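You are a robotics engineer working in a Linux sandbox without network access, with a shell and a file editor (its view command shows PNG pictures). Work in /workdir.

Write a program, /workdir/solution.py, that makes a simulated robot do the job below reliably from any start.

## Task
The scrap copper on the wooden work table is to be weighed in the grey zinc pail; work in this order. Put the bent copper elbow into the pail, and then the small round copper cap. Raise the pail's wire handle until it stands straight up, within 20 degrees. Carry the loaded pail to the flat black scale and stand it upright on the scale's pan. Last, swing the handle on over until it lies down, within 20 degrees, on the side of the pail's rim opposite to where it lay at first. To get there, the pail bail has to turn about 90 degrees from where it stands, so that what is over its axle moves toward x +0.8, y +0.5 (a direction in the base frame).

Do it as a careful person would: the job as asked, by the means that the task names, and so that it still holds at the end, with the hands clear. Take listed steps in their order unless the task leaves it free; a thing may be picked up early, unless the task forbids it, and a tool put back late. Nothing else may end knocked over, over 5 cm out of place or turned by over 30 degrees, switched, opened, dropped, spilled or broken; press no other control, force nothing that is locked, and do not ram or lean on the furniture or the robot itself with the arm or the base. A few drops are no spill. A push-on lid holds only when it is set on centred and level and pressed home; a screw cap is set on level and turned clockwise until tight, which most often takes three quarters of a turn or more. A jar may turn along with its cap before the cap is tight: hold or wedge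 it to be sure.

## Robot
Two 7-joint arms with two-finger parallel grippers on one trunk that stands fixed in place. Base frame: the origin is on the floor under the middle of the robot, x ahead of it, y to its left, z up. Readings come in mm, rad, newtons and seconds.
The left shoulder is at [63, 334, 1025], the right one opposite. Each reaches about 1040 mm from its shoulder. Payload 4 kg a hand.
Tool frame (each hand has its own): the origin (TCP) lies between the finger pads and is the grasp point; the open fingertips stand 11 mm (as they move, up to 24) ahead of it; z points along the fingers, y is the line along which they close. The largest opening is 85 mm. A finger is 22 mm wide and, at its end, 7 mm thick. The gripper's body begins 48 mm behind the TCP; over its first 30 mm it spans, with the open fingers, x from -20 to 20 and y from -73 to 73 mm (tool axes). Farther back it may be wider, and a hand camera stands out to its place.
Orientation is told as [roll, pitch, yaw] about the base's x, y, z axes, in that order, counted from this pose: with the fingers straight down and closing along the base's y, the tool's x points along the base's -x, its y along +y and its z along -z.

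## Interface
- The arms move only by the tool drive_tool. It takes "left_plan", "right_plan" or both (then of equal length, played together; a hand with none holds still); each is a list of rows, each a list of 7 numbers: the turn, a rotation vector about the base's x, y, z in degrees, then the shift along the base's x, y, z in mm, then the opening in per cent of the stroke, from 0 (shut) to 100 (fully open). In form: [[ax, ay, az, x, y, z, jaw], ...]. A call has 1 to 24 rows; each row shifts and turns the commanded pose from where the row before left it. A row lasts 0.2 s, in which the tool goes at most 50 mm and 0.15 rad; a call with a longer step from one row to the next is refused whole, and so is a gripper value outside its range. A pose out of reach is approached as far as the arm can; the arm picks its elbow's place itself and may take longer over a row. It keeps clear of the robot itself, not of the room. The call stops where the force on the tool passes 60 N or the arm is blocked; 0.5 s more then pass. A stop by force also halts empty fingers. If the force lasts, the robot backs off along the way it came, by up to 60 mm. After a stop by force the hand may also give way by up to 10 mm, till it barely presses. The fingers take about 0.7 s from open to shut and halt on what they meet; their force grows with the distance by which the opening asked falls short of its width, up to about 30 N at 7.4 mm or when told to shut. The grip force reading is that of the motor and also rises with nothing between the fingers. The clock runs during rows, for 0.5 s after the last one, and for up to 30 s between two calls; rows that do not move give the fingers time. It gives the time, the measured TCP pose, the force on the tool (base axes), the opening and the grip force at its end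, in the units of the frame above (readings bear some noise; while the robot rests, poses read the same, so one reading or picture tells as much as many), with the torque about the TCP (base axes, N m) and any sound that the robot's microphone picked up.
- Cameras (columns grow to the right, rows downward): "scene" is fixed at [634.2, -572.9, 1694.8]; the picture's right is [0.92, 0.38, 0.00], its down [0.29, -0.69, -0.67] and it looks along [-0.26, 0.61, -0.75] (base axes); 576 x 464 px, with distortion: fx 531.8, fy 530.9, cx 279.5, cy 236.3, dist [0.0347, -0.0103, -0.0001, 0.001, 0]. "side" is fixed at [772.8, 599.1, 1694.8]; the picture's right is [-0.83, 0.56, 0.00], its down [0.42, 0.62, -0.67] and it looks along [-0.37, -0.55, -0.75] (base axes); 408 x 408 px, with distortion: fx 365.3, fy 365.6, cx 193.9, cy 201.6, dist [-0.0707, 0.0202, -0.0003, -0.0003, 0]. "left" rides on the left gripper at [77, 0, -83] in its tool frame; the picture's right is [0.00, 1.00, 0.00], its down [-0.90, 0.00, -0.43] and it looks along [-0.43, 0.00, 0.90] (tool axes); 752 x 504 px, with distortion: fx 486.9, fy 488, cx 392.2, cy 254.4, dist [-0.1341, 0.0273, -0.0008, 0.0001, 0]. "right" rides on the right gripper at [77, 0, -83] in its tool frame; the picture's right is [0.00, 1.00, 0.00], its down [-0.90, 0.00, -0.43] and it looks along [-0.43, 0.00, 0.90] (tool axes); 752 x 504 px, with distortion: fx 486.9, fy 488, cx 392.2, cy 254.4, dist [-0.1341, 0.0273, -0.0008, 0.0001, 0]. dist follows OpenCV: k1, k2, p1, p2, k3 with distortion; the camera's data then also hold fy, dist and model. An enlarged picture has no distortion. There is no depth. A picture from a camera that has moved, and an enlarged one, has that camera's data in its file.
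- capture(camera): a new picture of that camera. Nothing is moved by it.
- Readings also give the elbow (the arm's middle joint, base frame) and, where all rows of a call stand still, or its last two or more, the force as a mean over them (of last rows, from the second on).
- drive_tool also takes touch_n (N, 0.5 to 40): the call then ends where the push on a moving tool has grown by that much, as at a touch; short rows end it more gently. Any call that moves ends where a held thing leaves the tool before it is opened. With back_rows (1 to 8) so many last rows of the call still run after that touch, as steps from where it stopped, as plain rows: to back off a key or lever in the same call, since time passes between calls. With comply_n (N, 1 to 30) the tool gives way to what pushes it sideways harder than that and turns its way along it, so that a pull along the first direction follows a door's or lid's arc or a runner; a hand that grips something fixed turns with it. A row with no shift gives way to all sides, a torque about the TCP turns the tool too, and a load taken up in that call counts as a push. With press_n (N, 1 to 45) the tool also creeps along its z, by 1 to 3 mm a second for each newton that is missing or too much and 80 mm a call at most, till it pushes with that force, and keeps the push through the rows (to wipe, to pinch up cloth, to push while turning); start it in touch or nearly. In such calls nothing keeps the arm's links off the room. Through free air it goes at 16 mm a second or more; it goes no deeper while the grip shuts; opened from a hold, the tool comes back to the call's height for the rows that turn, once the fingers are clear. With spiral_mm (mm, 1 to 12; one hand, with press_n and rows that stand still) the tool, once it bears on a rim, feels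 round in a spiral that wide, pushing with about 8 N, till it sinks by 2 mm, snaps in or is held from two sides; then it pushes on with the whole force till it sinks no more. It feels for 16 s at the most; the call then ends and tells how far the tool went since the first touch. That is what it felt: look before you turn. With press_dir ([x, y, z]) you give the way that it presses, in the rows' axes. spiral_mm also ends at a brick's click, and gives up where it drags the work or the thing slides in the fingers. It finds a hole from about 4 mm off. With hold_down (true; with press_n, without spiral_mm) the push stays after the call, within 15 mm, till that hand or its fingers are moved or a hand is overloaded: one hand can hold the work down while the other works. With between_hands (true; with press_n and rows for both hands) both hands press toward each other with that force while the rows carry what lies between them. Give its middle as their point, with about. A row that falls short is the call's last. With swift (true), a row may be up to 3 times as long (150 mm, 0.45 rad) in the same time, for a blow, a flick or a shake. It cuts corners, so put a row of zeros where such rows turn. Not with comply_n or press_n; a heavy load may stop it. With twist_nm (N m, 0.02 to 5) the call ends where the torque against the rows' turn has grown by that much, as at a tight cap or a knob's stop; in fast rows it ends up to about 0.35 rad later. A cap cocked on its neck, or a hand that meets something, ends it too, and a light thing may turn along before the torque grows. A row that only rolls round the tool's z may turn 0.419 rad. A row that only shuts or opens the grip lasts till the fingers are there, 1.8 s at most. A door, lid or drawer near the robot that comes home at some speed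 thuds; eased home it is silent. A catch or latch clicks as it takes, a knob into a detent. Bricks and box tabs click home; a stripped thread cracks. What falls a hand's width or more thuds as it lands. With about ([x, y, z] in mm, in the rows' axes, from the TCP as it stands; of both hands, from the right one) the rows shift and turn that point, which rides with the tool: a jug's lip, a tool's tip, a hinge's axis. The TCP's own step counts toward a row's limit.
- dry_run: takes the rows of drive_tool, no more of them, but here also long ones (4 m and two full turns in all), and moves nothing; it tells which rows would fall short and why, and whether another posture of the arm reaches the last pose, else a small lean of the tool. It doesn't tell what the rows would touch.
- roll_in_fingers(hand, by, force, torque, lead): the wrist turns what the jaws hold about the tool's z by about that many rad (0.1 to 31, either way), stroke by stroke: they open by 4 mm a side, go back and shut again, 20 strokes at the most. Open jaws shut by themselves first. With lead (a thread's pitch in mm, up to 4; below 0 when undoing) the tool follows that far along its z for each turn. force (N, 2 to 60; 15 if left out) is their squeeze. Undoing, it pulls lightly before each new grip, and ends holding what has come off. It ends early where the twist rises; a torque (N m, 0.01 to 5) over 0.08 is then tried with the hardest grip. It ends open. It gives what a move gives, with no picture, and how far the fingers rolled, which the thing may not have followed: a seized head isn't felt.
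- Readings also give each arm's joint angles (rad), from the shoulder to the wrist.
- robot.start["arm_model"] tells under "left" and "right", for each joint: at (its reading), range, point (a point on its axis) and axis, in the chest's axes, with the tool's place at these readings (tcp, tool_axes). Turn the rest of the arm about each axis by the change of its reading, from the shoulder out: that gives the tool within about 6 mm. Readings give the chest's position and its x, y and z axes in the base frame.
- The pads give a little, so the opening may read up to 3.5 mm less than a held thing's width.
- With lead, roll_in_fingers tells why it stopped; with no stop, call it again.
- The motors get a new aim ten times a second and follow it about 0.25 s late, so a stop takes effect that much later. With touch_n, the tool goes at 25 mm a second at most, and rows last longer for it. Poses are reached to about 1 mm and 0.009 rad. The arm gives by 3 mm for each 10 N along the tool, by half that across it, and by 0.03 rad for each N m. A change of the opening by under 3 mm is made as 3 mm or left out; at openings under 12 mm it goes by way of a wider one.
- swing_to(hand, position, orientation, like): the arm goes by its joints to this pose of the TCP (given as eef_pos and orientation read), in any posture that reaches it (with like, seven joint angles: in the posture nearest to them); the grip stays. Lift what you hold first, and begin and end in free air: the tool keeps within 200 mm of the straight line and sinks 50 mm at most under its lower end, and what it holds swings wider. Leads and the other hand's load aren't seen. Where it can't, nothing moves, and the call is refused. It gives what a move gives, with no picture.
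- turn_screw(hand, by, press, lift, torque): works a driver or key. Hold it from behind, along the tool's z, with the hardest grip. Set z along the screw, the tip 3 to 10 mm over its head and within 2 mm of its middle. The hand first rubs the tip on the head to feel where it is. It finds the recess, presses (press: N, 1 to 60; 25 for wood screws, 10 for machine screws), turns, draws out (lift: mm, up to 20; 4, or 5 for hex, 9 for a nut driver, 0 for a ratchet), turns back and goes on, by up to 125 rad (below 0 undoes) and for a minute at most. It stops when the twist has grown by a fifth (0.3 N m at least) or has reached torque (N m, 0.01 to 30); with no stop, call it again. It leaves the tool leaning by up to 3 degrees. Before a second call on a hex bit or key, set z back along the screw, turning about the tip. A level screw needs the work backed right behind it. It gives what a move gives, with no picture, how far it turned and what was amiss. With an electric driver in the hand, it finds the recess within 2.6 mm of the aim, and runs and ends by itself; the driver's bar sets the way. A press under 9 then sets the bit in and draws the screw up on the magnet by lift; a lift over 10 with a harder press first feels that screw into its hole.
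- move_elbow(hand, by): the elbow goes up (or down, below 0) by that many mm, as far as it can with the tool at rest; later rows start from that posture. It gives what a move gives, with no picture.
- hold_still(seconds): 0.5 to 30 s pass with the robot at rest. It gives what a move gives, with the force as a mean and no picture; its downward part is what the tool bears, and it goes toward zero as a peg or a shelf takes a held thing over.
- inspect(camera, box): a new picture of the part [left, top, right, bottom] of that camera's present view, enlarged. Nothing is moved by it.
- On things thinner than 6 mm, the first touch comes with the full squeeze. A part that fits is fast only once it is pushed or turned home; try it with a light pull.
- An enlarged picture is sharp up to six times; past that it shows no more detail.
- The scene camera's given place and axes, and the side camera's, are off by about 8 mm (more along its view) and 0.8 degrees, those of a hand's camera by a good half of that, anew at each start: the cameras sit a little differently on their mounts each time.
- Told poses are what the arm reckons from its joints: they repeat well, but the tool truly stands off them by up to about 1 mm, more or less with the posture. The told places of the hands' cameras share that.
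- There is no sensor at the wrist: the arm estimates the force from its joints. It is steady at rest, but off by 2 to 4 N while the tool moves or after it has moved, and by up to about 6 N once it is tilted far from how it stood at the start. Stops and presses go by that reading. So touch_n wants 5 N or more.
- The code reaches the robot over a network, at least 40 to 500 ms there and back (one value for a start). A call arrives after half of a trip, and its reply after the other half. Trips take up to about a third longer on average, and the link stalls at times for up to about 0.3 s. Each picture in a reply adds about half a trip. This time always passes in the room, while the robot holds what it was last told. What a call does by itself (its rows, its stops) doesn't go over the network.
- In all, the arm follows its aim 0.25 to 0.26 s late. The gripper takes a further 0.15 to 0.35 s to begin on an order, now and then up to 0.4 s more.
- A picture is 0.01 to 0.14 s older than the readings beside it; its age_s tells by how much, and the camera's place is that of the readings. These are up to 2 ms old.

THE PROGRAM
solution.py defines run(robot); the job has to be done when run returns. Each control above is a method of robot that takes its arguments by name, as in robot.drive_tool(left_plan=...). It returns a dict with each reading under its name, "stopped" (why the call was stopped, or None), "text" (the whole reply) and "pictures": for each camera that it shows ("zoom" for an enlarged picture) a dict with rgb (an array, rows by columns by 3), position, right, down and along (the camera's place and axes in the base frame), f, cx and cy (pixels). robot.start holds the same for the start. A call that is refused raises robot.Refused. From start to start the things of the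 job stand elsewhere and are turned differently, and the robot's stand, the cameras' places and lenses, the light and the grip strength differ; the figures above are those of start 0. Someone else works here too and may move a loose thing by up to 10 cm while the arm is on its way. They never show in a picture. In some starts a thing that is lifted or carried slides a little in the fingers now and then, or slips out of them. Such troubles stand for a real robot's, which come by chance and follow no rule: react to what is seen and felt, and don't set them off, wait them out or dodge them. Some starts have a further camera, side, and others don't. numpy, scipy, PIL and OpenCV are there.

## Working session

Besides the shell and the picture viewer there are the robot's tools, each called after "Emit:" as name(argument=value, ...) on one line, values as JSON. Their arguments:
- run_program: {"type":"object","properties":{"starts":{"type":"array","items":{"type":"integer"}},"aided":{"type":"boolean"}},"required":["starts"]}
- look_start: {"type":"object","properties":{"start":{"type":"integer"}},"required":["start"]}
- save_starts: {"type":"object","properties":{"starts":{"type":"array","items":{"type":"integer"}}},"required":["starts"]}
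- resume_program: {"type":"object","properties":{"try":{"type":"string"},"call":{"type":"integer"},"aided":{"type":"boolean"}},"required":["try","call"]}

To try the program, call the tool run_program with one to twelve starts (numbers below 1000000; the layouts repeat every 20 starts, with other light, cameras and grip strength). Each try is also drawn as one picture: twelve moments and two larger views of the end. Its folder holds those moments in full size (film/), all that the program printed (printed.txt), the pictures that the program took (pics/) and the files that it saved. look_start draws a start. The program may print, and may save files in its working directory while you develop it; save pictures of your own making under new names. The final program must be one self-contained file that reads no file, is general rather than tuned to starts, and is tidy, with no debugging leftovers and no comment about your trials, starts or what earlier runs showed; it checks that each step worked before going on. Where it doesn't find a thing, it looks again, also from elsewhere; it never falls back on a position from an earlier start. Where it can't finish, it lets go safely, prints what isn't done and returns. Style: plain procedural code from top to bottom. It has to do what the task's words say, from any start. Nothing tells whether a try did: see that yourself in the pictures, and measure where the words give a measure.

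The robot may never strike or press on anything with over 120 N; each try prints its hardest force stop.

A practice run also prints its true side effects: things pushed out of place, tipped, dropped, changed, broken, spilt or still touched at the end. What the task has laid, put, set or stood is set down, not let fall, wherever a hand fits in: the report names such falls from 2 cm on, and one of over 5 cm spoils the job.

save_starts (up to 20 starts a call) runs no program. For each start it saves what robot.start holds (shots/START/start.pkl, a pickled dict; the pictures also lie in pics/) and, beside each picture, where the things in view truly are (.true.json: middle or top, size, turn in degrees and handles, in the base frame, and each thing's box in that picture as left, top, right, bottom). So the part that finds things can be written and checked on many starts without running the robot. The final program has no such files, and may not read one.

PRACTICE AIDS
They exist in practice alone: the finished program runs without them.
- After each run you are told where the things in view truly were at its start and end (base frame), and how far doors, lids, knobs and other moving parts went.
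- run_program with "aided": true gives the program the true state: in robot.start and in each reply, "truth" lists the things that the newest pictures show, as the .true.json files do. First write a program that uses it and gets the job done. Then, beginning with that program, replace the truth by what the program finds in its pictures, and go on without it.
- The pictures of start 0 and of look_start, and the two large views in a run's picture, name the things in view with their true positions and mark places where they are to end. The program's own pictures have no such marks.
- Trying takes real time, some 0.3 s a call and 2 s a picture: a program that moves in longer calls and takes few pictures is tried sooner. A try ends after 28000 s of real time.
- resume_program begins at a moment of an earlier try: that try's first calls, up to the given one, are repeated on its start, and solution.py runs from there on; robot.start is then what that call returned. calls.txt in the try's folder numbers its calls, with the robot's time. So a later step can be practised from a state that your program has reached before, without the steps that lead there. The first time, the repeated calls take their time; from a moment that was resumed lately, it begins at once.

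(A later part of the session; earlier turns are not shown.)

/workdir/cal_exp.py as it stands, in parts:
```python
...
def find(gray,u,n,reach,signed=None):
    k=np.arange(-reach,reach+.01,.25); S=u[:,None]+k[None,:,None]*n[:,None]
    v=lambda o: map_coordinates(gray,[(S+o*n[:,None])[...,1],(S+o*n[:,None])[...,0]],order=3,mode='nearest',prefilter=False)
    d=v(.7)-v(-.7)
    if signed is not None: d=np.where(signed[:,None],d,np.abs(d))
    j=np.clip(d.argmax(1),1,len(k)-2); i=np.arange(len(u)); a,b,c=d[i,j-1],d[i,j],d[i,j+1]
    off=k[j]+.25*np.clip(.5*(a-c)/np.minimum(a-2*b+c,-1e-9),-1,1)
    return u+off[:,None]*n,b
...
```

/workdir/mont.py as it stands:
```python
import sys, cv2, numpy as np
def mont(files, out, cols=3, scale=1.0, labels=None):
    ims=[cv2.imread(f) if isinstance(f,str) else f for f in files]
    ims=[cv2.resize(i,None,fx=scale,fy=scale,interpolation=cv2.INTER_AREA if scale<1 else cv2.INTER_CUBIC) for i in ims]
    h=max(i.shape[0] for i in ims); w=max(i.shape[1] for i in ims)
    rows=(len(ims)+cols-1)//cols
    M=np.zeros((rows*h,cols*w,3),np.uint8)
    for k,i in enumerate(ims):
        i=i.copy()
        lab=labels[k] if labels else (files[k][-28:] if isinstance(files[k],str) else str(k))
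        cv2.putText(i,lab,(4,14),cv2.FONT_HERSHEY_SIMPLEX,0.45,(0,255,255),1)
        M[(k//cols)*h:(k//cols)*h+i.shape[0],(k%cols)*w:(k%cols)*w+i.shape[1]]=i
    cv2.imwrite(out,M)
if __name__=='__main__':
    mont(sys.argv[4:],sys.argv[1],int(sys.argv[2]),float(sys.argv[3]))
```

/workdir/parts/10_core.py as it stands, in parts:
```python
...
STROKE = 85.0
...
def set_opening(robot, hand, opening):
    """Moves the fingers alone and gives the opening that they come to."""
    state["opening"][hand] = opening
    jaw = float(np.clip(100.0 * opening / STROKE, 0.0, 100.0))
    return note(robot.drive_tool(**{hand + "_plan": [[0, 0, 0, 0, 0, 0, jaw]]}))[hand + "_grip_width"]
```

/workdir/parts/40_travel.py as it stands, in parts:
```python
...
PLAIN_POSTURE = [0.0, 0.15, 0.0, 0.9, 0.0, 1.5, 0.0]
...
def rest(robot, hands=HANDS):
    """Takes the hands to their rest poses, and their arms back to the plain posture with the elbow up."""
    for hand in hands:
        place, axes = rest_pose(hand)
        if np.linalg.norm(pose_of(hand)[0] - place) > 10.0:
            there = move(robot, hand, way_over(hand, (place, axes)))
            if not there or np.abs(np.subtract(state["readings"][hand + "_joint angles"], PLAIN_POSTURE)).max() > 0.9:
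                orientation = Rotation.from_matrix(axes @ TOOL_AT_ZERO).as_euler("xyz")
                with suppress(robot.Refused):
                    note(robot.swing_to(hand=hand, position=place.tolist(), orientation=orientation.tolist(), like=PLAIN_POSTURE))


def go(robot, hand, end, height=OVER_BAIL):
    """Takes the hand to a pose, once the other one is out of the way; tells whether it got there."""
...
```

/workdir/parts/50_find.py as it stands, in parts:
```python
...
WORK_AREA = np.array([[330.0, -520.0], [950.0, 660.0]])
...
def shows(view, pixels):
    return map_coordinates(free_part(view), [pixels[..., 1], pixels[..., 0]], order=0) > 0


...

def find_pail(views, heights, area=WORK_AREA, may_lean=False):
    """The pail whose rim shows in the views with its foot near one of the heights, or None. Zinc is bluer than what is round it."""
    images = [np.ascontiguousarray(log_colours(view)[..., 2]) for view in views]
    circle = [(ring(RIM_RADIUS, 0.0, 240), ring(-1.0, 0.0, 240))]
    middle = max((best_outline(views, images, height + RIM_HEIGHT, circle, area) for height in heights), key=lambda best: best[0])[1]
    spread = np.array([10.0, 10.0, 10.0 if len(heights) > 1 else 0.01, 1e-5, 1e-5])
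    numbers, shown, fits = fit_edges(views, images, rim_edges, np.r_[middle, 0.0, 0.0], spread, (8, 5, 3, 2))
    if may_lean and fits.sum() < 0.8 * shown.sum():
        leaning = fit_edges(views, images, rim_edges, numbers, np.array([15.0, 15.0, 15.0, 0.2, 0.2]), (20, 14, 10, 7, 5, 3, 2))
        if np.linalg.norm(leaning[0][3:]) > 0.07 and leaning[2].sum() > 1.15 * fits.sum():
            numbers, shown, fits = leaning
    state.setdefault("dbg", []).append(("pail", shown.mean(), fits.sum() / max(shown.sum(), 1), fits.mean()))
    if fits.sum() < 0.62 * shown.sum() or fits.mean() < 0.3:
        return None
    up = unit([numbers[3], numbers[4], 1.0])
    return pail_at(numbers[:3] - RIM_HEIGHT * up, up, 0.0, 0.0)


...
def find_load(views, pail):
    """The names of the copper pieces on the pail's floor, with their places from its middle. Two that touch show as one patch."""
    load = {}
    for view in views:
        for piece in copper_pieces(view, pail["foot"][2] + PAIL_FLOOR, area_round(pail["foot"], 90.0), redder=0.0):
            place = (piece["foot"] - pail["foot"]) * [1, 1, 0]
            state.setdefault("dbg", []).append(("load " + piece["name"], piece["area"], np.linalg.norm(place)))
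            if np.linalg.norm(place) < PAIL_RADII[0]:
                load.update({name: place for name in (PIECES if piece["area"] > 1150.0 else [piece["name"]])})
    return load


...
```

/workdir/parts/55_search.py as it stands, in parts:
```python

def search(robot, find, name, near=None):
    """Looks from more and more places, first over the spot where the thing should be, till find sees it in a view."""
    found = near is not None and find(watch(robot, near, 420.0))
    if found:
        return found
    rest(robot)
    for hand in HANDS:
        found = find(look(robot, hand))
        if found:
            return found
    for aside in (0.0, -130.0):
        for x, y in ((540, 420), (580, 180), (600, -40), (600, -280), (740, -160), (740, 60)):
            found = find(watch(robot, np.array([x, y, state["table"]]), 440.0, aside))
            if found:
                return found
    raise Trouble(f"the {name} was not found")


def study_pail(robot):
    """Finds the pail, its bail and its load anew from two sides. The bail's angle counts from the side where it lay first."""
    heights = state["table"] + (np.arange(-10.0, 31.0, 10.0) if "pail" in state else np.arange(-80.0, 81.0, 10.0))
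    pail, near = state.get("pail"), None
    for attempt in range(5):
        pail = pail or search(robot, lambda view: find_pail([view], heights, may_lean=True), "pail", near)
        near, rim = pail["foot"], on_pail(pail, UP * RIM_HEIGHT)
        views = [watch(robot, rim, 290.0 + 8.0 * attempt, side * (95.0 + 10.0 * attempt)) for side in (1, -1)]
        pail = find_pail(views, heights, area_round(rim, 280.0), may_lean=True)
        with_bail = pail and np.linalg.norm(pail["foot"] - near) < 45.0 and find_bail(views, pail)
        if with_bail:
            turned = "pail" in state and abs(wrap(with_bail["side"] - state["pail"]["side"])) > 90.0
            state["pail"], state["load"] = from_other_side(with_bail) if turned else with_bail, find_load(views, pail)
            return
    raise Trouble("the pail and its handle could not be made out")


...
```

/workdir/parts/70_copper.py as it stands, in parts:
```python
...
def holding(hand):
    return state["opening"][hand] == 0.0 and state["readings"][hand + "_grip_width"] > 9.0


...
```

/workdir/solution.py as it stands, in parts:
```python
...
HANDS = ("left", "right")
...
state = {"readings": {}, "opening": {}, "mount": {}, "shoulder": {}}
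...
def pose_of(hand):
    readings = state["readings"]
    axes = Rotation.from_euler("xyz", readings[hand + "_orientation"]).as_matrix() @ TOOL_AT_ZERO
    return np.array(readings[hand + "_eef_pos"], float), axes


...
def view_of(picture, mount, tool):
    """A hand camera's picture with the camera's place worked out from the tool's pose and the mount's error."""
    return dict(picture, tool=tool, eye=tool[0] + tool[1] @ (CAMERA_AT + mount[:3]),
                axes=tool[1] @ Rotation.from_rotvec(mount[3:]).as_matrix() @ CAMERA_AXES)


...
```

```bash
cd /workdir && cat parts/60_bail.py parts/70_copper.py
```

```text
FORK_WIDE, FORK_NARROW, FORK_BITE = 36.0, 15.0, 9.0


def fork_pose(pail, angle, fork, opening, bite, below=0.0):
    """The pose in which the lower pad bears the wire, with its tip reaching past it by bite.

    Also tells how squarely the pad bears, and the way across the wire into the bail.
    """
    along, z, flip = fork
    point, tangent = wire_points(pail, angle, along)
    rising = pail["axes"] @ [-np.sin(np.radians(angle)), 0.0, np.cos(np.radians(angle))]
    normal = unit(np.cross(z, tangent))
    normal *= np.copysign(1.0, normal @ rising)
    deeper = unit(z - tangent * (z @ tangent))
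    x = np.cross(flip * normal, z)
    corner = 11.0 * np.clip(x @ deeper / 0.3, -1, 1) * x
    tip = point - (WIRE_RADIUS + below) * normal + (bite - 11.0 * abs(x @ deeper) + corner @ deeper) * deeper - corner
    place = tip + opening / 2 * normal - tip_ahead(opening) * z
    return (place, np.column_stack([x, flip * normal, z])), float(normal @ rising), deeper


def fork_path(pail, fork):
    """The fork's poses: coming under the lying wire, past the rim with the wide opening, to upright with the narrow one.

    Also gives the bail's angles in the last two stretches.
    """
    under, _, deeper = fork_pose(pail, 0.0, fork, FORK_WIDE, FORK_BITE, below=7.0)
    past_rim = np.degrees(np.arcsin(27.0 / (BAIL_RADIUS * np.cos(np.radians(fork[0])))))
    handover = past_rim + 20.0
    angles = np.r_[np.linspace(0, past_rim, 4), past_rim + 10.0, handover, np.linspace(handover + 10.0, 90.0, 5)]
    entry = [shifted(under, -24.0 * deeper - 60.0 * fork[1]), shifted(under, -24.0 * deeper), under]
    low = [fork_pose(pail, angle, fork, FORK_WIDE, np.interp(angle, (past_rim, handover), (FORK_BITE, 15.0)))[0]
           for angle in angles[:6]]
    high = [fork_pose(pail, angle, fork, FORK_NARROW, 16.0)[0] for angle in angles[6:]]
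    return entry, low, high, angles


def astride(pail, angle, fork):
    """Poses before and at the standing wire, which comes midway between the wide fingers."""
    pose = fork_pose(pail, angle, fork, FORK_WIDE, 14.0, below=FORK_WIDE / 2 - WIRE_RADIUS)[0]
    return [shifted(pose, -55.0 * fork[1]), pose]


def plan_forks(pail):
    """Ways to take the bail between the fingers and swing it between lying at the pail's side and upright, the best first.

    A fork is the place along the wire, the direction of the fingers, and which of them is the lower one.
    """
    wall, plans = wall_points(pail, 84.0), []
    for along, azimuth, tilt, flip in product((0.0, -22.5, 22.5, -45.0, 45.0, -56.25, 56.25), range(-60, 76, 15), (35, 45, 55, 65), (-1, 1)):
        fork = (along, tool_axes(azimuth, tilt)[:, 2], flip)
        skew = abs(wrap(azimuth - (pail["side"] + along + 180.0)))
        squareness = min(fork_pose(pail, angle, fork, FORK_WIDE, FORK_BITE)[1] for angle in (0.0, 90.0)) if skew < 65 else 0.0
        if squareness < 0.5:
            continue
        entry, low, high, angles = fork_path(pail, fork)
        stages = [(pose, FORK_WIDE, 0.0) for pose in entry]
        stages += zip(low + high, [FORK_WIDE] * len(low) + [FORK_NARROW] * len(high), angles)
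        strains = {hand: max(strain(hand, pose) for pose, _, _ in stages[1::2]) for hand in HANDS}
        if min(strains.values()) > 1:
            continue
        room = min(min(clearance(pose, opening, wall, skip=2),
                       clearance(pose, opening, wire_points(pail, angle, np.arange(-88.0, 89, 4))[0], skip=4))
                   for pose, opening, angle in stages[2::2] + stages[-1:])
        ahead = max(extent(pose, opening, level(0)) for pose, opening, _ in stages) - pail["foot"][0]
        lowest = -max(extent(pose, opening, -UP) for pose, opening, _ in stages) - pail["foot"][2]
        if room < 1 or ahead > 110 or lowest < 60:
            continue
        cost = ((along / 56) ** 2 + (skew / 60) ** 2 + 4 * max(0.7 - squareness, 0) + max(6 - room, 0) / 8
                + max(ahead - 60, 0) / 80 + (azimuth / 90) ** 2)
        plans += [(cost + strains[hand] + 0.3 * (hand == "left"), hand, fork) for hand in HANDS if strains[hand] <= 1]
    return [plan[1:] for plan in sorted(plans, key=lambda plan: plan[0])]


def swing_bail(robot, pail, upward, skip):
    """Raises the bail that lies at the pail's side, or lays the standing one down there; skip passes over the best ways."""
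    rest(robot)
    plans = plan_forks(pail)
    for hand, fork in (plans[skip:] + plans[:skip])[:20]:
        entry, low, high, _ = fork_path(pail, fork)
        top = astride(pail, 90.0 if upward else pail["angle"], fork)
        path = (entry + low[1::2] + high[::2] + top[:1])[::1 if upward else -1]
        if can_follow(robot, hand, way_over(hand, path[0]) + path[1:]):
            break
    else:
        raise Trouble("the pail's handle is out of reach")
    state["opening"][hand] = FORK_WIDE
    if not go(robot, hand, path[0]) or pail_was_moved(robot, hand):
        return
    if upward:
        stretches = [(FORK_WIDE, entry[1:] + low), (FORK_NARROW, high)]
    else:
        stretches = [(FORK_WIDE, top[1:]), (FORK_NARROW, high[::-1]), (FORK_WIDE, low[::-1] + entry[:0:-1])]
    for opening, poses in stretches:
        if opening != state["opening"][hand]:
            set_opening(robot, hand, opening)
        if not move(robot, hand, poses, step=9.0):
            break
    if state["opening"][hand] != FORK_WIDE:
        set_opening(robot, hand, FORK_WIDE)
    move(robot, hand, [shifted(pose_of(hand), -55.0 * fork[1])], step=15.0)


HOVER = 85.0
RELEASE_PLAY = 11.0


def plan_grasp(hand, piece):
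    """The best pose for taking a piece across one of its sides, the opening to come with, and the piece's width; or None."""
    wall, best = wall_points(state["pail"]), (np.inf, None)
    for (closing, width), side, tilt in product(piece["widths"], (-90.0, 90.0), (15, 25, 35, 45)):
        azimuth = wrap(closing + side)
        axes = tool_axes(azimuth, tilt)
        along = (piece["outline"].mean(0) - piece["foot"]) @ level(azimuth) + 0.25 * (tilt - 38.0)
        corner = piece["foot"] + UP * 2.5 + level(azimuth) * along
        pose = (corner + 11.0 * axes[:, 0] - tip_ahead(width) * axes[:, 2], axes)
        effort = max(strain(hand, pose), strain(hand, shifted(pose, UP * HOVER)))
        if effort > 1 or abs(azimuth) > 110 or clearance(pose, width + 16.0, wall) < 5.0:
            continue
        ahead = extent(pose, width + 16.0, level(0)) - piece["foot"][0]
        for play in (16.0, 9.0):
            room = clearance(pose, width + play, piece["neighbours"])
            cost = (effort + max(8.0 - room, 0.0) / 2 + max(ahead - 30.0, 0.0) / 25 + 0.5 * (play < 10)
                    + (wrap(azimuth - bearing(hand, pose[0])) / 90) ** 2 + abs(tilt - 28) / 100)
            if cost < best[0]:
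                best = (cost, (pose, width + play, width))
    return best[1]


def holding(hand):
    return state["opening"][hand] == 0.0 and state["readings"][hand + "_grip_width"] > 9.0


def pick_up(robot, hand, piece):
    """Comes over the piece, looks again till it lies as expected, and takes it. Gives the piece as it lay, or None."""
    plan = plan_grasp(hand, piece)
    state["opening"][hand] = STROKE
    for _ in range(4):
        if plan is None or not go(robot, hand, shifted(plan[0], UP * HOVER), OVER_RIM):
            return None
        before, piece = piece, find_copper(look(robot, hand), piece["name"])
        plan = piece and plan_grasp(hand, piece)
        if plan and np.linalg.norm(piece["foot"] - before["foot"]) < 20.0:
            break
    else:
        return None
    pose, opening, width = plan
    state["opening"][hand] = opening
    if move(robot, hand, [shifted(pose, UP * HOVER), shifted(pose, UP * 28.0)], step=15.0):
        move(robot, hand, [pose], step=5.0, touch_n=10.0)
        if np.linalg.norm(pose_of(hand)[0] - pose[0]) < 4.5:
            if abs(set_opening(robot, hand, 0.0) - width) < 7.0:
                state["taken from"] = pose_of(hand)
                return piece
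            set_opening(robot, hand, opening)
    move(robot, hand, [shifted(pose_of(hand), UP * HOVER)], step=20.0)
    return None


def set_down(robot, hand, pose):
    """Lowers the held piece to the pose from above it, lets go and draws up again."""
    above = pose_of(hand)
    if move(robot, hand, [shifted(pose, UP * 20.0)], step=15.0):
        move(robot, hand, [pose], step=4.0, touch_n=7.0)
    if holding(hand):
        set_opening(robot, hand, state["readings"][hand + "_grip_width"] + RELEASE_PLAY)
    move(robot, hand, [shifted(pose_of(hand), UP * 30.0), above], step=15.0)


def lay_on_table(robot, hand, pose):
    """Carries the held piece low to where the hand has this pose, and leaves it there."""
    if move(robot, hand, way_over(hand, shifted(pose, UP * 45.0), 45.0), step=20.0) or holding(hand):
        set_down(robot, hand, shifted(pose, UP * 1.0))


def plan_release(held):
    """The right hand's pose that has the held points on the pail's floor, with most room to the wall and the load."""
    pail, best = state["pail"], (-np.inf, None)
    taken = [pail["foot"] + place for place in state["load"].values()]
    around = np.vstack([wall_points(pail)] + [spot + ring(22.0, 15.0, 12) for spot in taken])
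    opening, toward = state["readings"]["right_grip_width"] + RELEASE_PLAY, bearing("right", pail["foot"])
    for turn, tilt in product(range(-60, 61, 20), (5, 10, 15, 20, 25)):
        axes = tool_axes(toward + turn, tilt)
        body = held @ axes.T
        height = PAIL_FLOOR + 2.0 + max(extent((np.zeros(3), axes), opening, -UP), -body[:, 2].min())
        for out in 2.2 * tilt - 24.0 + np.arange(-10.0, 10.1, 4.0):
            pose = (pail["foot"] + UP * height + level(toward + turn) * out, axes)
            places = (pose[0] + body - pail["foot"])[:, :2]
            room = min(clearance(pose, opening, around), PAIL_RADII[0] - 2.0 - np.linalg.norm(places, axis=1).max(), 10.0,
                       *(np.linalg.norm(places - place[:2], axis=1).min() - 20.0 for place in state["load"].values()))
            leaves_room = 0.1 * min(np.linalg.norm(places.mean(0)), 35.0) + 0.03 * turn * (not taken)
            merit = room + leaves_room - 3.0 * strain("right", pose)
            if merit > best[0] and strain("right", shifted(pose, UP * OVER_RIM)) < 1:
                best = (merit, pose)
    if best[1] is None:
        raise Trouble("the pail is out of reach")
    return best[1]


def bring_to_pail(robot, piece):
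    """Carries the piece in the right hand over the pail, looks where that stands now, and sets the piece on its floor."""
    place, axes = pose_of("right")
    held = (np.vstack([piece["outline"], piece["outline"] + UP * 17.0]) - place) @ axes
    pose = plan_release(held)
    move(robot, "right", [raised("right", pose_of("right"), 40.0)], step=12.0)
    for _ in range(4):
        above = shifted(pose, UP * OVER_RIM)
        if not (holding("right") and move(robot, "right", way_over("right", above, OVER_RIM - 10.0), step=25.0)):
            break
        shift = pail_shift(robot, "right")
        if shift is not None and np.linalg.norm(shift) < 15.0:
            if move(robot, "right", [shifted(above, shift)]):
                set_down(robot, "right", shifted(pose, shift))
            break
        if shift is None:
            shift = search(robot, lambda view: find_pail([view], [state["table"]]), "pail", state["pail"]["foot"])["foot"] - state["pail"]["foot"]
        state["pail"] = dict(state["pail"], foot=state["pail"]["foot"] + shift)
        pose = plan_release(held)
    put_back(robot, "right")


def put_back(robot, hand):
    """Lays a piece that the hand still holds where it was taken from."""
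    if holding(hand):
        move(robot, hand, way_over(hand, shifted(state["taken from"], UP * 45.0), OVER_RIM), step=25.0)
        lay_on_table(robot, hand, state["taken from"])


def put_in_pail(robot, name):
    """The right hand puts the piece into the pail; the left one first brings it nearer if need be."""
    near = None
    for _ in range(7):
        if name in state["load"]:
            return
        piece = search(robot, lambda view: find_copper(view, name), name, near)
        near = piece["foot"]
        if plan_grasp("right", piece):
            rest(robot, ["right"])
            piece = pick_up(robot, "right", piece)
            if piece:
                bring_to_pail(robot, piece)
                study_pail(robot)
                near = None
        elif plan_grasp("left", piece):
            spot = search(robot, find_free_spot, "free spot on the table")["foot"]
            piece = pick_up(robot, "left", piece)
            if piece:
                lay_on_table(robot, "left", shifted(pose_of("left"), spot - piece["foot"]))
                near = None
        else:
            raise Trouble(f"the {name} is out of reach")
    if name not in state["load"]:
        raise Trouble(f"the {name} could not be put into the pail")
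```

```bash
cd /workdir && cat parts/80_carry.py parts/90_run.py; cat ex8.py
```

```text
CARRY_OPENING, CARRY_LIFT = 40.0, 25.0


def plan_carries(pail, pan):
    """Ways to carry the pail by the middle of its standing bail, the best first: the hand, and its poses to grip, lifted and over the pan."""
    top, tangent = wire_points(pail, pail["angle"], 0.0)
    way = pan + UP * (CARRY_LIFT + AXLE_HEIGHT + BAIL_RADIUS) - top
    wire, plans = wire_points(pail, pail["angle"], np.arange(-88.0, 89, 4))[0], []
    for azimuth, tilt, flip in product(range(-75, 91, 15), range(5, 56, 10), (-1, 1)):
        z = tool_axes(azimuth, tilt)[:, 2]
        y = flip * unit(np.cross(z, tangent))
        grip = (top - 2.0 * z, np.column_stack([np.cross(y, z), y, z]))
        if clearance(grip, CARRY_OPENING, wire) < 5.0 or clearance(grip, 4.0, wire, skip=6) < 5.0:
            continue
        poses = [grip, shifted(grip, UP * way[2]), shifted(grip, way)]
        ahead = extent(grip, CARRY_OPENING, level(0)) - pail["foot"][0]
        cost = 2.0 * abs(y[2]) + max(ahead - 50.0, 0.0) / 60 + abs(tilt - 25) / 100
        for hand in HANDS:
            effort = max(strain(hand, pose) for pose in poses[1:])
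            if effort <= 1:
                plans.append((cost + effort + 0.3 * (hand == "left"), hand, poses))
    return [plan[1:] for plan in sorted(plans, key=lambda plan: plan[0])]


def has_bail(hand):
    return 1.5 < state["readings"][hand + "_grip_width"] < 9.0


def stand_on_pan(robot, hand):
    """With the pail hanging over the scale: sees how it hangs and where the pan is now, and lowers the one onto the other."""
    for _ in range(3):
        foot = pose_of(hand)[0] - UP * (AXLE_HEIGHT + BAIL_RADIUS + 2.0)
        hanging = find_pail([look(robot, hand)], foot[2] + np.array([-12.0, -6.0, 0.0]), area_round(foot, 140.0))
        state["scale"] = find_scale(look(robot, other(hand)), state["scale"]) or state["scale"]
        way = state["scale"]["pan"] - (hanging["foot"] if hanging else foot)
        if not move(robot, hand, [shifted(pose_of(hand), way * [1, 1, 0])], step=8.0) or np.linalg.norm(way[:2]) < 25.0:
            break
    lower(robot, hand, -way[2])


def lower(robot, hand, height):
    """Lowers the hanging pail by the height, or till it stands."""
    if has_bail(hand):
        move(robot, hand, [shifted(pose_of(hand), -UP * (height + 1.5))], step=3.0, touch_n=7.0)


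def carry_pail(robot):
    """Takes the pail by its standing bail and stands it on the pan. It lets go early where a step goes amiss."""
    state["scale"] = search(robot, find_scale, "scale")
    rest(robot)
    pail = state["pail"]
    for hand, (grip, lifted, over_pan) in plan_carries(pail, state["scale"]["pan"])[:20]:
        before = shifted(grip, -60.0 * grip[1][:, 2])
        if can_follow(robot, hand, way_over(hand, before) + [grip, lifted, over_pan]):
            break
    else:
        raise Trouble("the pail cannot be carried to the scale")
    state["opening"][hand] = CARRY_OPENING
    if not go(robot, hand, before) or pail_was_moved(robot, hand):
        return
    if move(robot, hand, [grip], step=12.0):
        set_opening(robot, hand, 0.0)
        if has_bail(hand) and move(robot, hand, [lifted], step=6.0) and move(robot, hand, [over_pan], step=12.0):
            stand_on_pan(robot, hand)
        elif has_bail(hand):
            move(robot, hand, [shifted(grip, UP * (pose_of(hand)[0] - grip[0])[2])], step=12.0)
            lower(robot, hand, (pose_of(hand)[0] - grip[0])[2])
    set_opening(robot, hand, CARRY_OPENING)
    state["pail"] = dict(pail, foot=np.r_[pose_of(hand)[0][:2], pail["foot"][2]])
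    move(robot, hand, [shifted(pose_of(hand), -60.0 * grip[1][:, 2])], step=15.0)


def prepare(robot):
    """Takes the arms to rest, checks the hand cameras' mounts, and finds the pail, the table's height and the scale."""
    note(robot.start)
    chest, chest_axes = np.array(robot.start["chest position"]), np.array(robot.start["chest axes"])
    state["table"] = USUAL_TABLE_HEIGHT
    for hand in HANDS:
        state["opening"][hand] = STROKE
        state["shoulder"][hand] = chest + robot.start["arm_model"][hand]["point"][1] @ chest_axes
    rest(robot)
    for hand in HANDS:
        state["mount"][hand] = find_mount([robot.start["pictures"][hand], robot.capture(camera=hand)["pictures"][hand]])[0]
    study_pail(robot)
    state["table"] = state["pail"]["foot"][2]
    state["scale"] = search(robot, find_scale, "scale")


def stands_on_pan(within):
    offset = state["pail"]["foot"] - state["scale"]["pan"]
    return np.linalg.norm(offset[:2]) < within and abs(offset[2]) < 7.0 and state["pail"]["axes"][2, 2] > 0.997


def weigh(robot):
    """Raises the bail, carries the pail to the pan and lays the bail over, each till a look shows that it worked."""
    tries = {"raise": 0, "carry": 0, "lay": 0}
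    while max(tries.values()) < 6:
        pail = state["pail"]
        placed = stands_on_pan(25.0 if tries["lay"] or tries["carry"] > 2 else 12.0)
        if placed and pail["angle"] > 160.0:
            return
        if not 45.0 < pail["angle"] < 135.0:
            swing_bail(robot, pail if pail["angle"] < 90.0 else from_other_side(pail), True, tries["raise"] // 2)
            tries["raise"] += 1
        elif not placed:
            carry_pail(robot)
            tries["carry"] += 1
        else:
            swing_bail(robot, from_other_side(pail), False, tries["lay"])
            tries["lay"] += 1
        study_pail(robot)
    raise Trouble("the pail and its handle would not stay as they were put")


def left_undone():
    pail = state.get("pail")
    steps = [(f"the {name} in the pail", name in state.get("load", ())) for name in PIECES]
    steps += [("the pail on the scale's pan", "scale" in state and stands_on_pan(25.0)),
              ("the handle laid over on the other side", pail is not None and pail["angle"] > 160.0)]
    return [step for step, done in steps if not done]


def run(robot):
    try:
        prepare(robot)
        for name in PIECES:
            put_in_pail(robot, name)
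        weigh(robot)
    except (Trouble, robot.Refused) as trouble:
        print("Stopped:", trouble)
        for hand in HANDS:
            put_back(robot, hand)
    rest(robot)
    undone = left_undone()
    print("Not done: " + "; ".join(undone) + "." if undone else "Done: the copper is in the pail on the scale, with the handle laid over.")

# ---- truth-based stand-ins, with logging
import pickle, inspect as _inspect
TABLE_GUESS = 860.0
SCALE_BODY = (-128.0, 92.0, 85.0)
LOG = []; KNOWN = {}
def look(robot, hand):
    r = robot.capture(camera=hand); picture = r["pictures"][hand]
    v = dict(view_of(picture, state["mount"][hand], pose_of(hand)), opening=state["readings"][hand + "_grip_width"])
    v['T'] = {t['name']: t for t in r['truth']}; KNOWN.update(v['T']); v['K'] = dict(KNOWN); v['hand'] = hand
    v['where'] = '/'.join(f.function for f in _inspect.stack()[1:5] if f.function not in ('run', '_run', 'run0', '<module>'))
    v['F'] = state['readings'][hand + '_ft_force']
    LOG.append(v); return v
def find_pail(views, near=None):
    if 'zinc pail' not in views[-1]['T']: return None
    b = KNOWN['pail bail']; ax = np.array(b['axis']); side = azimuth_of(np.cross(ax, UP)); 
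    piv = np.array(b['pivot']); c = np.array(KNOWN['zinc pail']['centre'])
    d = np.array(b['handles'][0]) - piv
    if 'sign' not in KNOWN: KNOWN['sign'] = 0 if d @ level(side) > 0 else 180
    return pail_at(c - UP * 70, UP, wrap(side + KNOWN['sign']), b['now'])
def find_bail(views, pail): return pail
def find_scale(view):
    if 'kitchen scale pan' not in view['T']: return None
    return dict(pan=np.array(view['T']['kitchen scale pan']['top']), axes=np.eye(3))
def find_copper(view, name):
    n = {'elbow': 'copper elbow', 'cap': 'pipe cap'}[name]
    if n not in view['T']: return None
    t = view['T'][n]; foot = np.array([*t['centre'][:2], 860.])
    w = t['size'][0]
    widths = [(t['yaw'] + a, w) for a in ((0, 90) if name == 'elbow' else range(0, 180, 15))]
    nb = [np.array([*KNOWN[m]['centre'][:2], 860.]) + ring(KNOWN[m]['size'][0] / 2, 14, 16) for m in ('copper elbow', 'pipe cap', 'thread tape') if m != n and m in KNOWN]
    return dict(foot=foot, widths=widths, outline=foot + ring(w * 0.6, 0, 12), neighbours=np.vstack(nb))
run0 = run
def run(robot):
    KNOWN.update({t['name']: t for t in robot.start['truth']})
    try: run0(robot)
    finally: pickle.dump(LOG, open('log.pkl', 'wb'))
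    print(len(LOG), 'views')
_move = move
def move(robot, hand, poses, **k):
    ok = _move(robot, hand, poses, **k)
    if not ok: print('move failed in', _inspect.stack()[1].function, hand, np.round(pose_of(hand)[0]), np.round(poses[-1][0]), state['readings']['stopped'], state['readings']['time'])
    return ok
```

```bash
cd /workdir && cat t.py | head -60; cat lib.py data.py showlog.py; ls runs | tail -20
```

```text
from data import *
out={}
for name,L in logs():
    for i,v in enumerate(L):
        if v['where'].startswith(('search','pick_up')) and i<9:
            state['dbg']=[]; p=find_pail([v],860+np.arange(-80,81,10.),may_lean=True)
            if p or state['dbg'][0][2]>0.5: print(name,i,v['where'][:8],None if p is None else p['foot']-tfoot(v),np.array(state['dbg'][0][1:]))
        if v['where'].startswith('watch/study') and L[i-1]['where'].startswith('watch/study') and v['K']['pail bail']['now'] in (0,180):
            state['dbg']=[]; l=find_load(L[i-1:i+1],pail_at(tfoot(v),UP,0,0)); print('   load',name,i,list(l),[(d[0][5:],int(d[1]),int(d[2])) for d in state['dbg']])
        if i in(1,2,3) or (v['where'].startswith('carry') and v['opening']>10):
            state['dbg']=[]; t=time.time(); s=find_scale(v,dict(pan=np.array(v['K'].get('kitchen scale pan',{'top':[638,20,878]})['top']),axes=np.eye(3))); out.setdefault(s is not None,[]).append(state['dbg'][0][1:]+(time.time()-t,))
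for k in out: print(k,np.array(out[k]).min(0),np.array(out[k]).max(0))
import glob,pickle,json,sys
import numpy as np
for _f in sorted(glob.glob('/workdir/parts/*.py')): exec(compile(open(_f).read(),_f,'exec'))
from mont import mont
np.set_printoptions(suppress=True,precision=2,linewidth=200)
from lib import *
import time,os
state['table']=860.
for h,s in(('left',1),('right',-1)): state['shoulder'][h]=np.array([63,334.*s,1025])
def logs(pat='runs/*/log.pkl'):
    for f in sorted(glob.glob(pat)):
        L=pickle.load(open(f,'rb'))
        if isinstance(L,list) and L and isinstance(L[0],dict) and 'where' in L[0]:
            for v in L:
                v.pop('free',None); v.pop('log',None)
            yield f.split('/')[1],L
def tfoot(v):
    return np.array(v['K']['zinc pail']['centre'])-UP*70
def tside(v):
    b=v['K']['pail bail']; return azimuth_of(np.cross(UP,b['axis'])), b['now']
import pickle,sys,cv2,numpy as np
from mont import mont
L=pickle.load(open(sys.argv[1]+'/log.pkl','rb'))
idx=[int(a) for a in sys.argv[4:]] or range(len(L))
mont([L[i]['rgb'][:,:,::-1] for i in idx],'view/log.png',int(sys.argv[2]),float(sys.argv[3]),[f"{i} {L[i]['hand'][0]} {L[i]['where'][:34]}" for i in idx])
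005_start0
006_start0
008_start3
008_start5
008_start8
009_start0
009_start1
009_start3
010_start0
010_start1
010_start5
011_start0
012_start1
012_start11
012_start16
012_start3
012_start5
012_start8
013_start5
014_start5
```

View /workdir/start0/pics/000_scene.png

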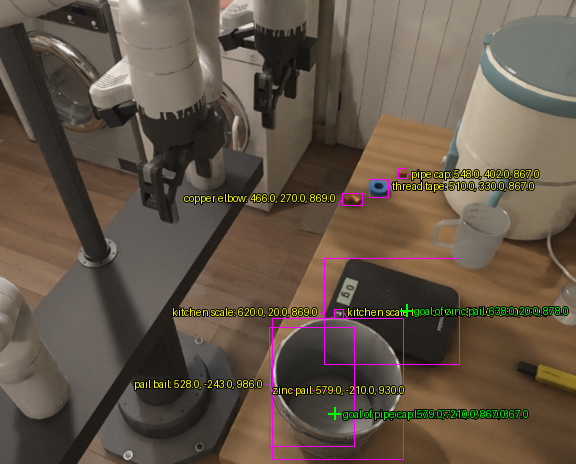

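```bash
cd /workdir && python - <<'EOF'
import re
p='parts/50_find.py'; s=open(p).read()
s=s.replace('''def find_pail(views, heights, area=WORK_AREA, may_lean=False):
    """The pail whose rim shows in the views with its foot near one of the heights, or None. Zinc is bluer than what is round it."""''','''def find_pail(views, heights, area=WORK_AREA, may_lean=False, least=0.3):
    """The pail with its foot near one of the heights, if at least that share of its rim shows. Zinc is bluer than what is round it."""''')
s=s.replace("or fits.mean() < 0.3:","or fits.mean() < least:")
s=s.replace('> 1150.0','> 930.0')
open(p,'w').write(s)
p='parts/55_search.py'; s=open(p).read()
s=s.replace('''def search(robot, find, name, near=None):''','''def search(robot, find, name, near=None, hands=HANDS):''')
s=s.replace('''    for hand in HANDS:
        found = find(look(robot, hand))''','''    for hand in hands:
        found = find(look(robot, hand))''')
s=s.replace('''def study_pail(robot):''','''def search_pail(robot, heights, near):
    return search(robot, lambda view: find_pail([view], heights, may_lean=True, least=0.6), "pail", near, HANDS[::-1])


def study_pail(robot):''')
s=s.replace('''pail or search(robot, lambda view: find_pail([view], heights, may_lean=True), "pail", near)''','''pail or search_pail(robot, heights, near)''')
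s=s.replace("np.arange(-80.0, 81.0, 10.0)","np.arange(-30.0, 31.0, 10.0)")
open(p,'w').write(s)
p='parts/70_copper.py'; s=open(p).read()
s=s.replace('''search(robot, lambda view: find_pail([view], [state["table"]]), "pail", state["pail"]["foot"])["foot"]''','''search_pail(robot, [state["table"]], state["pail"]["foot"])["foot"]''')
open(p,'w').write(s)
EOF
cat > ex10.py <<'EOF'

# ---- logging only
import pickle, inspect as _inspect
LOG = []; KNOWN = {}
def _where(n=5):
    return '/'.join(f.function for f in _inspect.stack()[2:2+n] if f.function not in ('run', '_run', 'run0', '<module>', '<lambda>'))
def look(robot, hand):
    r = robot.capture(camera=hand); picture = r["pictures"][hand]
    v = dict(view_of(picture, state["mount"][hand], pose_of(hand)), opening=state["readings"][hand + "_grip_width"])
    w = dict(v)
    w['T'] = {t['name']: t for t in r.get('truth', [])}; KNOWN.update(w['T']); w['K'] = dict(KNOWN); w['hand'] = hand
    w['where'] = _where(4); w['t'] = state['readings']['time']
    w['F'] = state['readings'][hand + '_ft_force']; w['dbg'] = state['dbg'] = []
    w['state'] = {k: state[k] for k in ('pail', 'scale', 'load', 'table') if k in state}
    LOG.append(w); return v
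run0 = run
def run(robot):
    KNOWN.update({t['name']: t for t in robot.start.get('truth', [])})
    try: run0(robot)
    finally: pickle.dump(LOG, open('log.pkl', 'wb'))
    print(len(LOG), 'views')
_move = move
def move(robot, hand, poses, **k):
    ok = _move(robot, hand, poses, **k)
    if not ok and not (k.get('touch_n') and np.linalg.norm(pose_of(hand)[0] - poses[-1][0]) < 5):
        print('move failed in', _where(2), hand, np.round(pose_of(hand)[0]), np.round(poses[-1][0]), state['readings']['stopped'], state['readings']['time'])
    return ok
EOF
cat > dev.sh <<'EOF'
#!/bin/sh
cat parts/*.py ex10.py > solution.py
EOF
chmod +x dev.sh; ./dev.sh; python -c "import solution"
```

```text
(no output)
```

Emit:
run_program(starts=[0,16], aided=true)

```text
start 0: the program ran to its end; ended at 201 s after 102 calls; force stops 0; side effects: none; picture: runs/015_start0/film.png
truly, at the start (base frame, mm): copper elbow middle [466.0, 270.0, 869.0], turned 144.0 degrees; zinc pail middle [579.0, -210.0, 930.0], turned 122.0 degrees; pipe cap middle [548.0, 402.0, 867.0], turned 22.0 degrees; pail bail middle [528.0, -243.0, 986.0], turned to -0.0 degrees (shut 0.0, open 180.0); kitchen scale pan top [638.0, 20.0, 878.0], turned -90.0 degrees; kitchen scale tare button middle [534.0, -35.0, 879.0], slid to -0.0 (shut 0.0, open 2.0); kitchen scale middle [620.0, 20.0, 869.0], turned -90.0 degrees; thread tape middle [510.0, 330.0, 867.0], turned 6.0 degrees
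truly, at the end (base frame, mm): copper elbow middle [645.0, 36.0, 891.0], turned 165.0 degrees; zinc pail middle [639.0, 21.0, 948.0], turned 123.0 degrees; pipe cap middle [660.0, 0.0, 889.0], turned -67.0 degrees; pail bail middle [691.0, 54.0, 1004.0], turned to 180.0 degrees (shut 0.0, open 180.0); kitchen scale pan top [638.0, 20.0, 878.0], turned -90.0 degrees; spin dryer lid middle [779.0, 420.0, 1207.0], turned to -0.0 degrees (shut 0.0, open 95.0); filter flush valve middle [826.0, -204.0, 1210.0], turned to 0.0 degrees (shut 0.0, open 90.0); spin button middle [630.0, 380.0, 948.0], slid to -0.0 (shut 0.0, open 3.0); washers drawer middle [914.0, 507.0, 1543.0], slid to -0.0 (shut 0.0, open 110.0)
truly, parts that move: pail bail turns from 0 (shut) to 180 (open) degrees: -0 at the start, -0 to 180 on the way, 180 at the end; kitchen scale tare button slides from 0 (shut) to 2 (open) mm: -0 at the start, -0 to -0 on the way, -0 at the end; spin dryer lid turns from 0 (shut) to 95 (open) degrees: -0 at the start, -0 to -0 on the way, -0 at the end; spin button slides from 0 (shut) to 3 (open) mm: -0 at the start, -0 to -0 on the way, -0 at the end; washers drawer slides from 0 (shut) to 110 (open) mm: -0 at the start, -0 to -0 on the way, -0 at the end; filter flush valve turns from 0 (shut) to 90 (open) degrees: 0 at the start, 0 to 0 on the way, 0 at the end; pump motor fan turns from 0 (shut) to 360 (open) degrees: 0 at the start, 0 to 0 on the way, 0 at the end; tester switch slides from 0 (shut) to 12 (open) mm: 0 at the start, 0 to 0 on the way, 0 at the end
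Done: the copper is in the pail on the scale, with the handle laid over.
26 views

start 16: the program ran to its end; ended at 259 s after 122 calls; force stops 0; side effects: none; picture: runs/015_start16/film.png
truly, at the start (base frame, mm): copper elbow middle [600.0, 471.0, 869.0], turned -96.0 degrees; zinc pail middle [621.0, -151.0, 930.0], turned -154.0 degrees; pipe cap middle [464.0, 218.0, 867.0], turned 27.0 degrees; pail bail middle [648.0, -206.0, 986.0], turned to -0.0 degrees (shut 0.0, open 180.0); kitchen scale pan top [638.0, 70.0, 878.0], turned -90.0 degrees; kitchen scale tare button middle [534.0, 15.0, 879.0], slid to -0.0 (shut 0.0, open 2.0)
truly, at the end (base frame, mm): copper elbow middle [643.0, 104.0, 891.0], turned -10.0 degrees; zinc pail middle [640.0, 69.0, 948.0], turned -154.0 degrees; pipe cap middle [671.0, 56.0, 889.0], turned -26.0 degrees; pail bail middle [612.0, 124.0, 1004.0], turned to 180.0 degrees (shut 0.0, open 180.0); kitchen scale pan top [638.0, 70.0, 878.0], turned -90.0 degrees; spin dryer lid middle [780.0, 470.0, 1207.0], turned to -0.0 degrees (shut 0.0, open 95.0); main water valve middle [826.0, -350.0, 1160.0], turned to 90.0 degrees (shut 0.0, open 90.0); filter flush valve middle [826.0, -154.0, 1210.0], turned to 0.0 degrees (shut 0.0, open 90.0); spin button middle [631.0, 430.0, 948.0], slid to -0.0 (shut 0.0, open 3.0)
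truly, parts that move: pail bail turns from 0 (shut) to 180 (open) degrees: -0 at the start, -0 to 180 on the way, 180 at the end; kitchen scale tare button slides from 0 (shut) to 2 (open) mm: -0 at the start, -0 to -0 on the way, -0 at the end; spin dryer lid turns from 0 (shut) to 95 (open) degrees: -0 at the start, -0 to -0 on the way, -0 at the end; spin button slides from 0 (shut) to 3 (open) mm: -0 at the start, -0 to -0 on the way, -0 at the end; filter flush valve turns from 0 (shut) to 90 (open) degrees: 0 at the start, 0 to 0 on the way, 0 at the end; main water valve turns from 0 (shut) to 90 (open) degrees: 90 at the start, 90 to 90 on the way, 90 at the end; tester switch slides from 0 (shut) to 12 (open) mm: 0 at the start, 0 to 0 on the way, 0 at the end; pump motor fan turns from 0 (shut) to 360 (open) degrees: 0 at the start, 0 to 0 on the way, 0 at the end
Done: the copper is in the pail on the scale, with the handle laid over.
32 views
```

View /workdir/runs/015_start16/film.png

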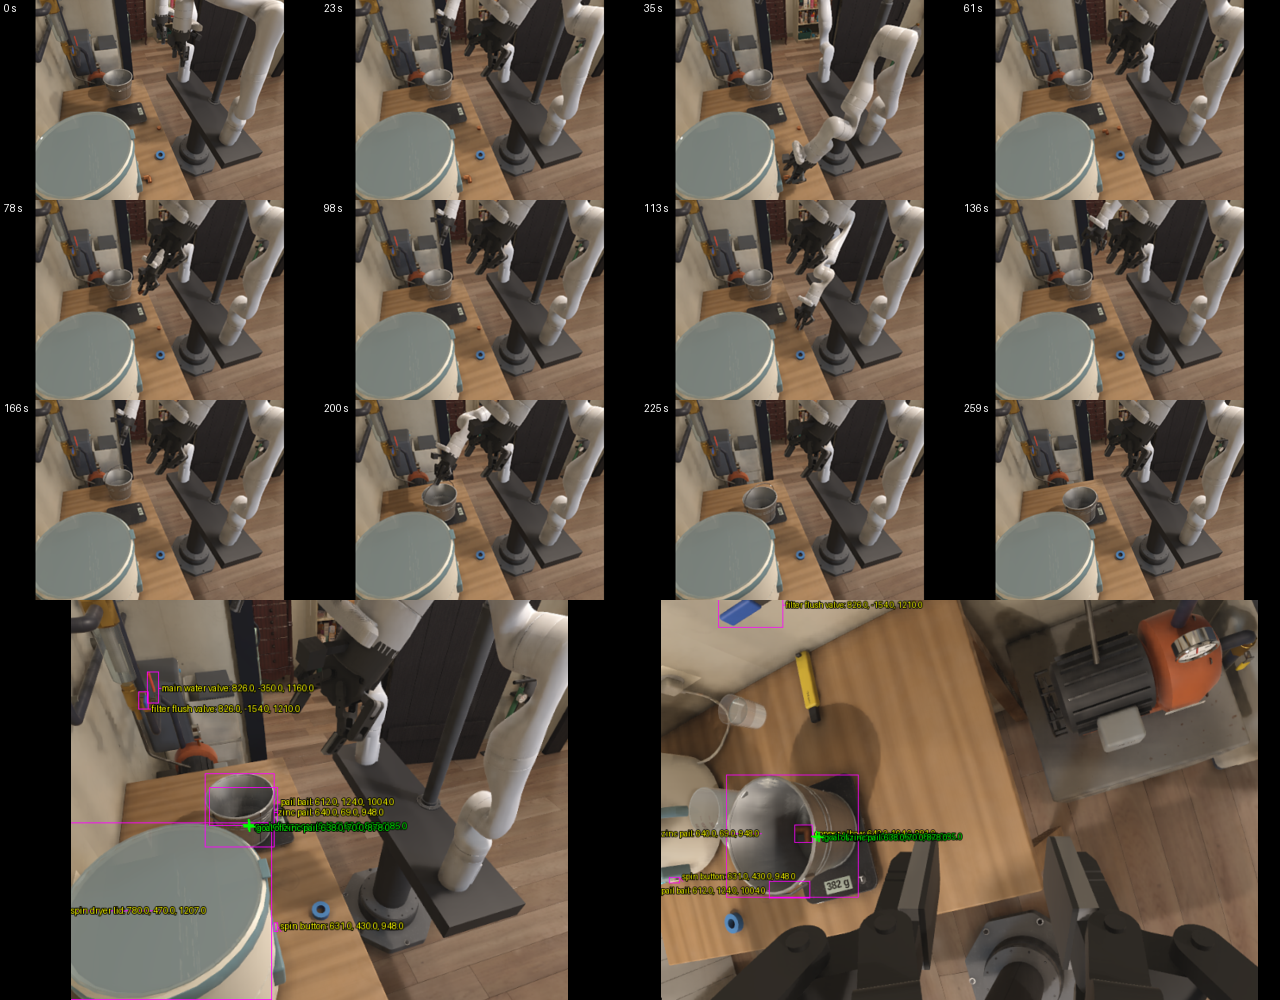

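```bash
cd /workdir && cat > rep.py <<'EOF'
import pickle,sys,numpy as np
np.set_printoptions(suppress=True,precision=1,linewidth=200)
for run in sys.argv[1:]:
    L=pickle.load(open(run+'/log.pkl','rb'))
    print('==',run)
    for i,v in enumerate(L):
        d=' '.join(x[0][:9]+'('+','.join('%.2f'%y if y<5 else '%d'%y for y in x[1:])+')' for x in v['dbg'])
        print(i,v['hand'][0],'%.0f'%v['t'],v['where'][:36],d)
EOF
python rep.py runs/015_start16
```

```text
== runs/015_start16
0 r 15 search/search_pail/study_pail/prepar pail(0.96,0.99,0.95)
1 r 20 watch/study_pail/prepare 
2 r 23 watch/study_pail/prepare pail(1.00,0.94,0.94) bail(40,-10.38) load cap(268,109)
3 l 27 search/prepare scale(0.77,1.00,1.09)
4 l 27 search/put_in_pail 
5 l 27 search/put_in_pail 
6 l 33 pick_up/put_in_pail 
7 l 61 search/put_in_pail 
8 r 67 pick_up/put_in_pail 
9 r 81 pail_shift/bring_to_pail/put_in_pail pail(0.46,1.00,0.46)
10 r 95 watch/study_pail/put_in_pail 
11 r 98 watch/study_pail/put_in_pail pail(1.00,0.87,0.87) bail(37,-11.88) load elbo(689,35) load elbo(303,107) load elbo(738,37)
12 l 101 search/put_in_pail 
13 r 107 pick_up/put_in_pail 
14 r 122 pail_shift/bring_to_pail/put_in_pail pail(0.47,0.96,0.45)
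15 r 136 watch/study_pail/put_in_pail 
16 r 139 watch/study_pail/put_in_pail pail(1.00,0.97,0.97) bail(41,-8.35) load cap(393,32) load elbo(699,36) load elbo(274,108) load cap(370,33) load elbo(758,37)
17 r 147 pail_shift/pail_was_moved/swing_bail pail(0.78,0.88,0.68)
18 r 163 watch/study_pail/weigh 
19 r 166 watch/study_pail/weigh pail(1.00,0.90,0.90) bail(-7.34,110) load cap(391,32) load elbo(690,35) load elbo(616,97) load cap(374,33) load elbo(733,37)
20 l 170 search/carry_pail/weigh scale(0.51,0.32,0.22)
21 r 170 search/carry_pail/weigh scale(0.24,0.87,0.44)
22 l 176 watch/search/carry_pail/weigh scale(0.41,0.48,1.06)
23 l 181 watch/search/carry_pail/weigh scale(0.67,1.00,1.19)
24 r 189 pail_shift/pail_was_moved/carry_pail pail(0.64,0.94,0.60)
25 r 200 stand_on_pan/carry_pail/weigh pail(0.55,0.88,0.48)
26 l 200 stand_on_pan/carry_pail/weigh scale(0.62,1.00,1.09)
27 l 217 watch/study_pail/weigh 
28 l 220 watch/study_pail/weigh pail(1.00,0.93,0.93) bail(3.88,93) load cap(380,33) load elbo(651,36) load cap(354,34) load elbo(654,36)
29 r 230 pail_shift/pail_was_moved/swing_bail pail(0.84,0.89,0.75)
30 l 251 watch/study_pail/weigh 
31 l 254 watch/study_pail/weigh pail(1.00,0.97,0.97) bail(55,-12.25) load cap(372,33) load elbo(643,36) load cap(353,34) load elbo(636,37)
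```

```bash
cd /workdir && python showlog.py runs/015_start16 2 0.85 3 20 22 23
```

```text
(no output)
```

View /workdir/view/log.png

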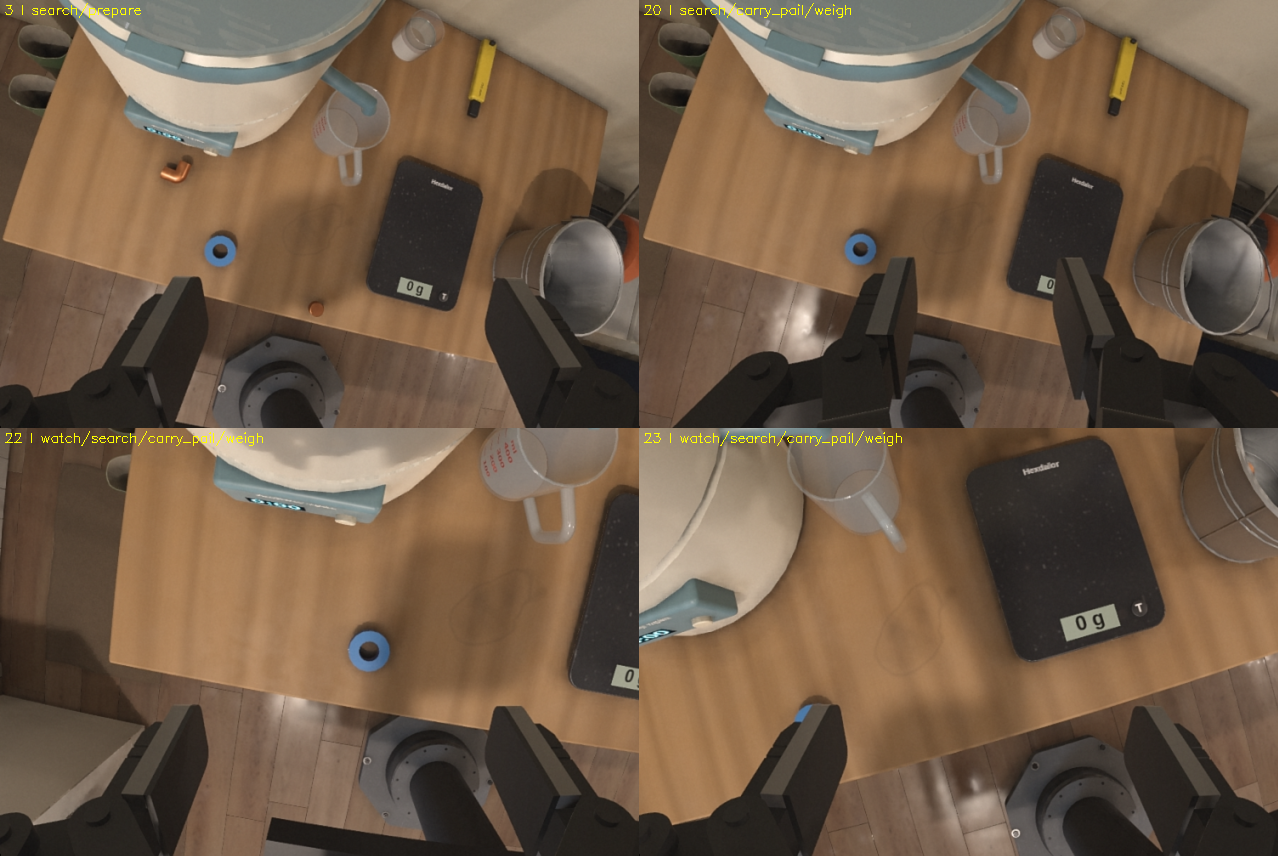

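```bash
cd /workdir && python - <<'EOF'
p='parts/40_travel.py'; s=open(p).read()
s=s.replace('''like=PLAIN_POSTURE))
''','''like=PLAIN_POSTURE))
        if state["opening"][hand] < STROKE and not holding(hand):
            set_opening(robot, hand, STROKE)
''')
s=s.replace("Takes the hands to their rest poses, and their arms back to the plain posture with the elbow up.","Takes the hands to their rest poses, with the arms in the plain posture and empty fingers open.")
open(p,'w').write(s)
EOF
./dev.sh
```

```text
(no output)
```

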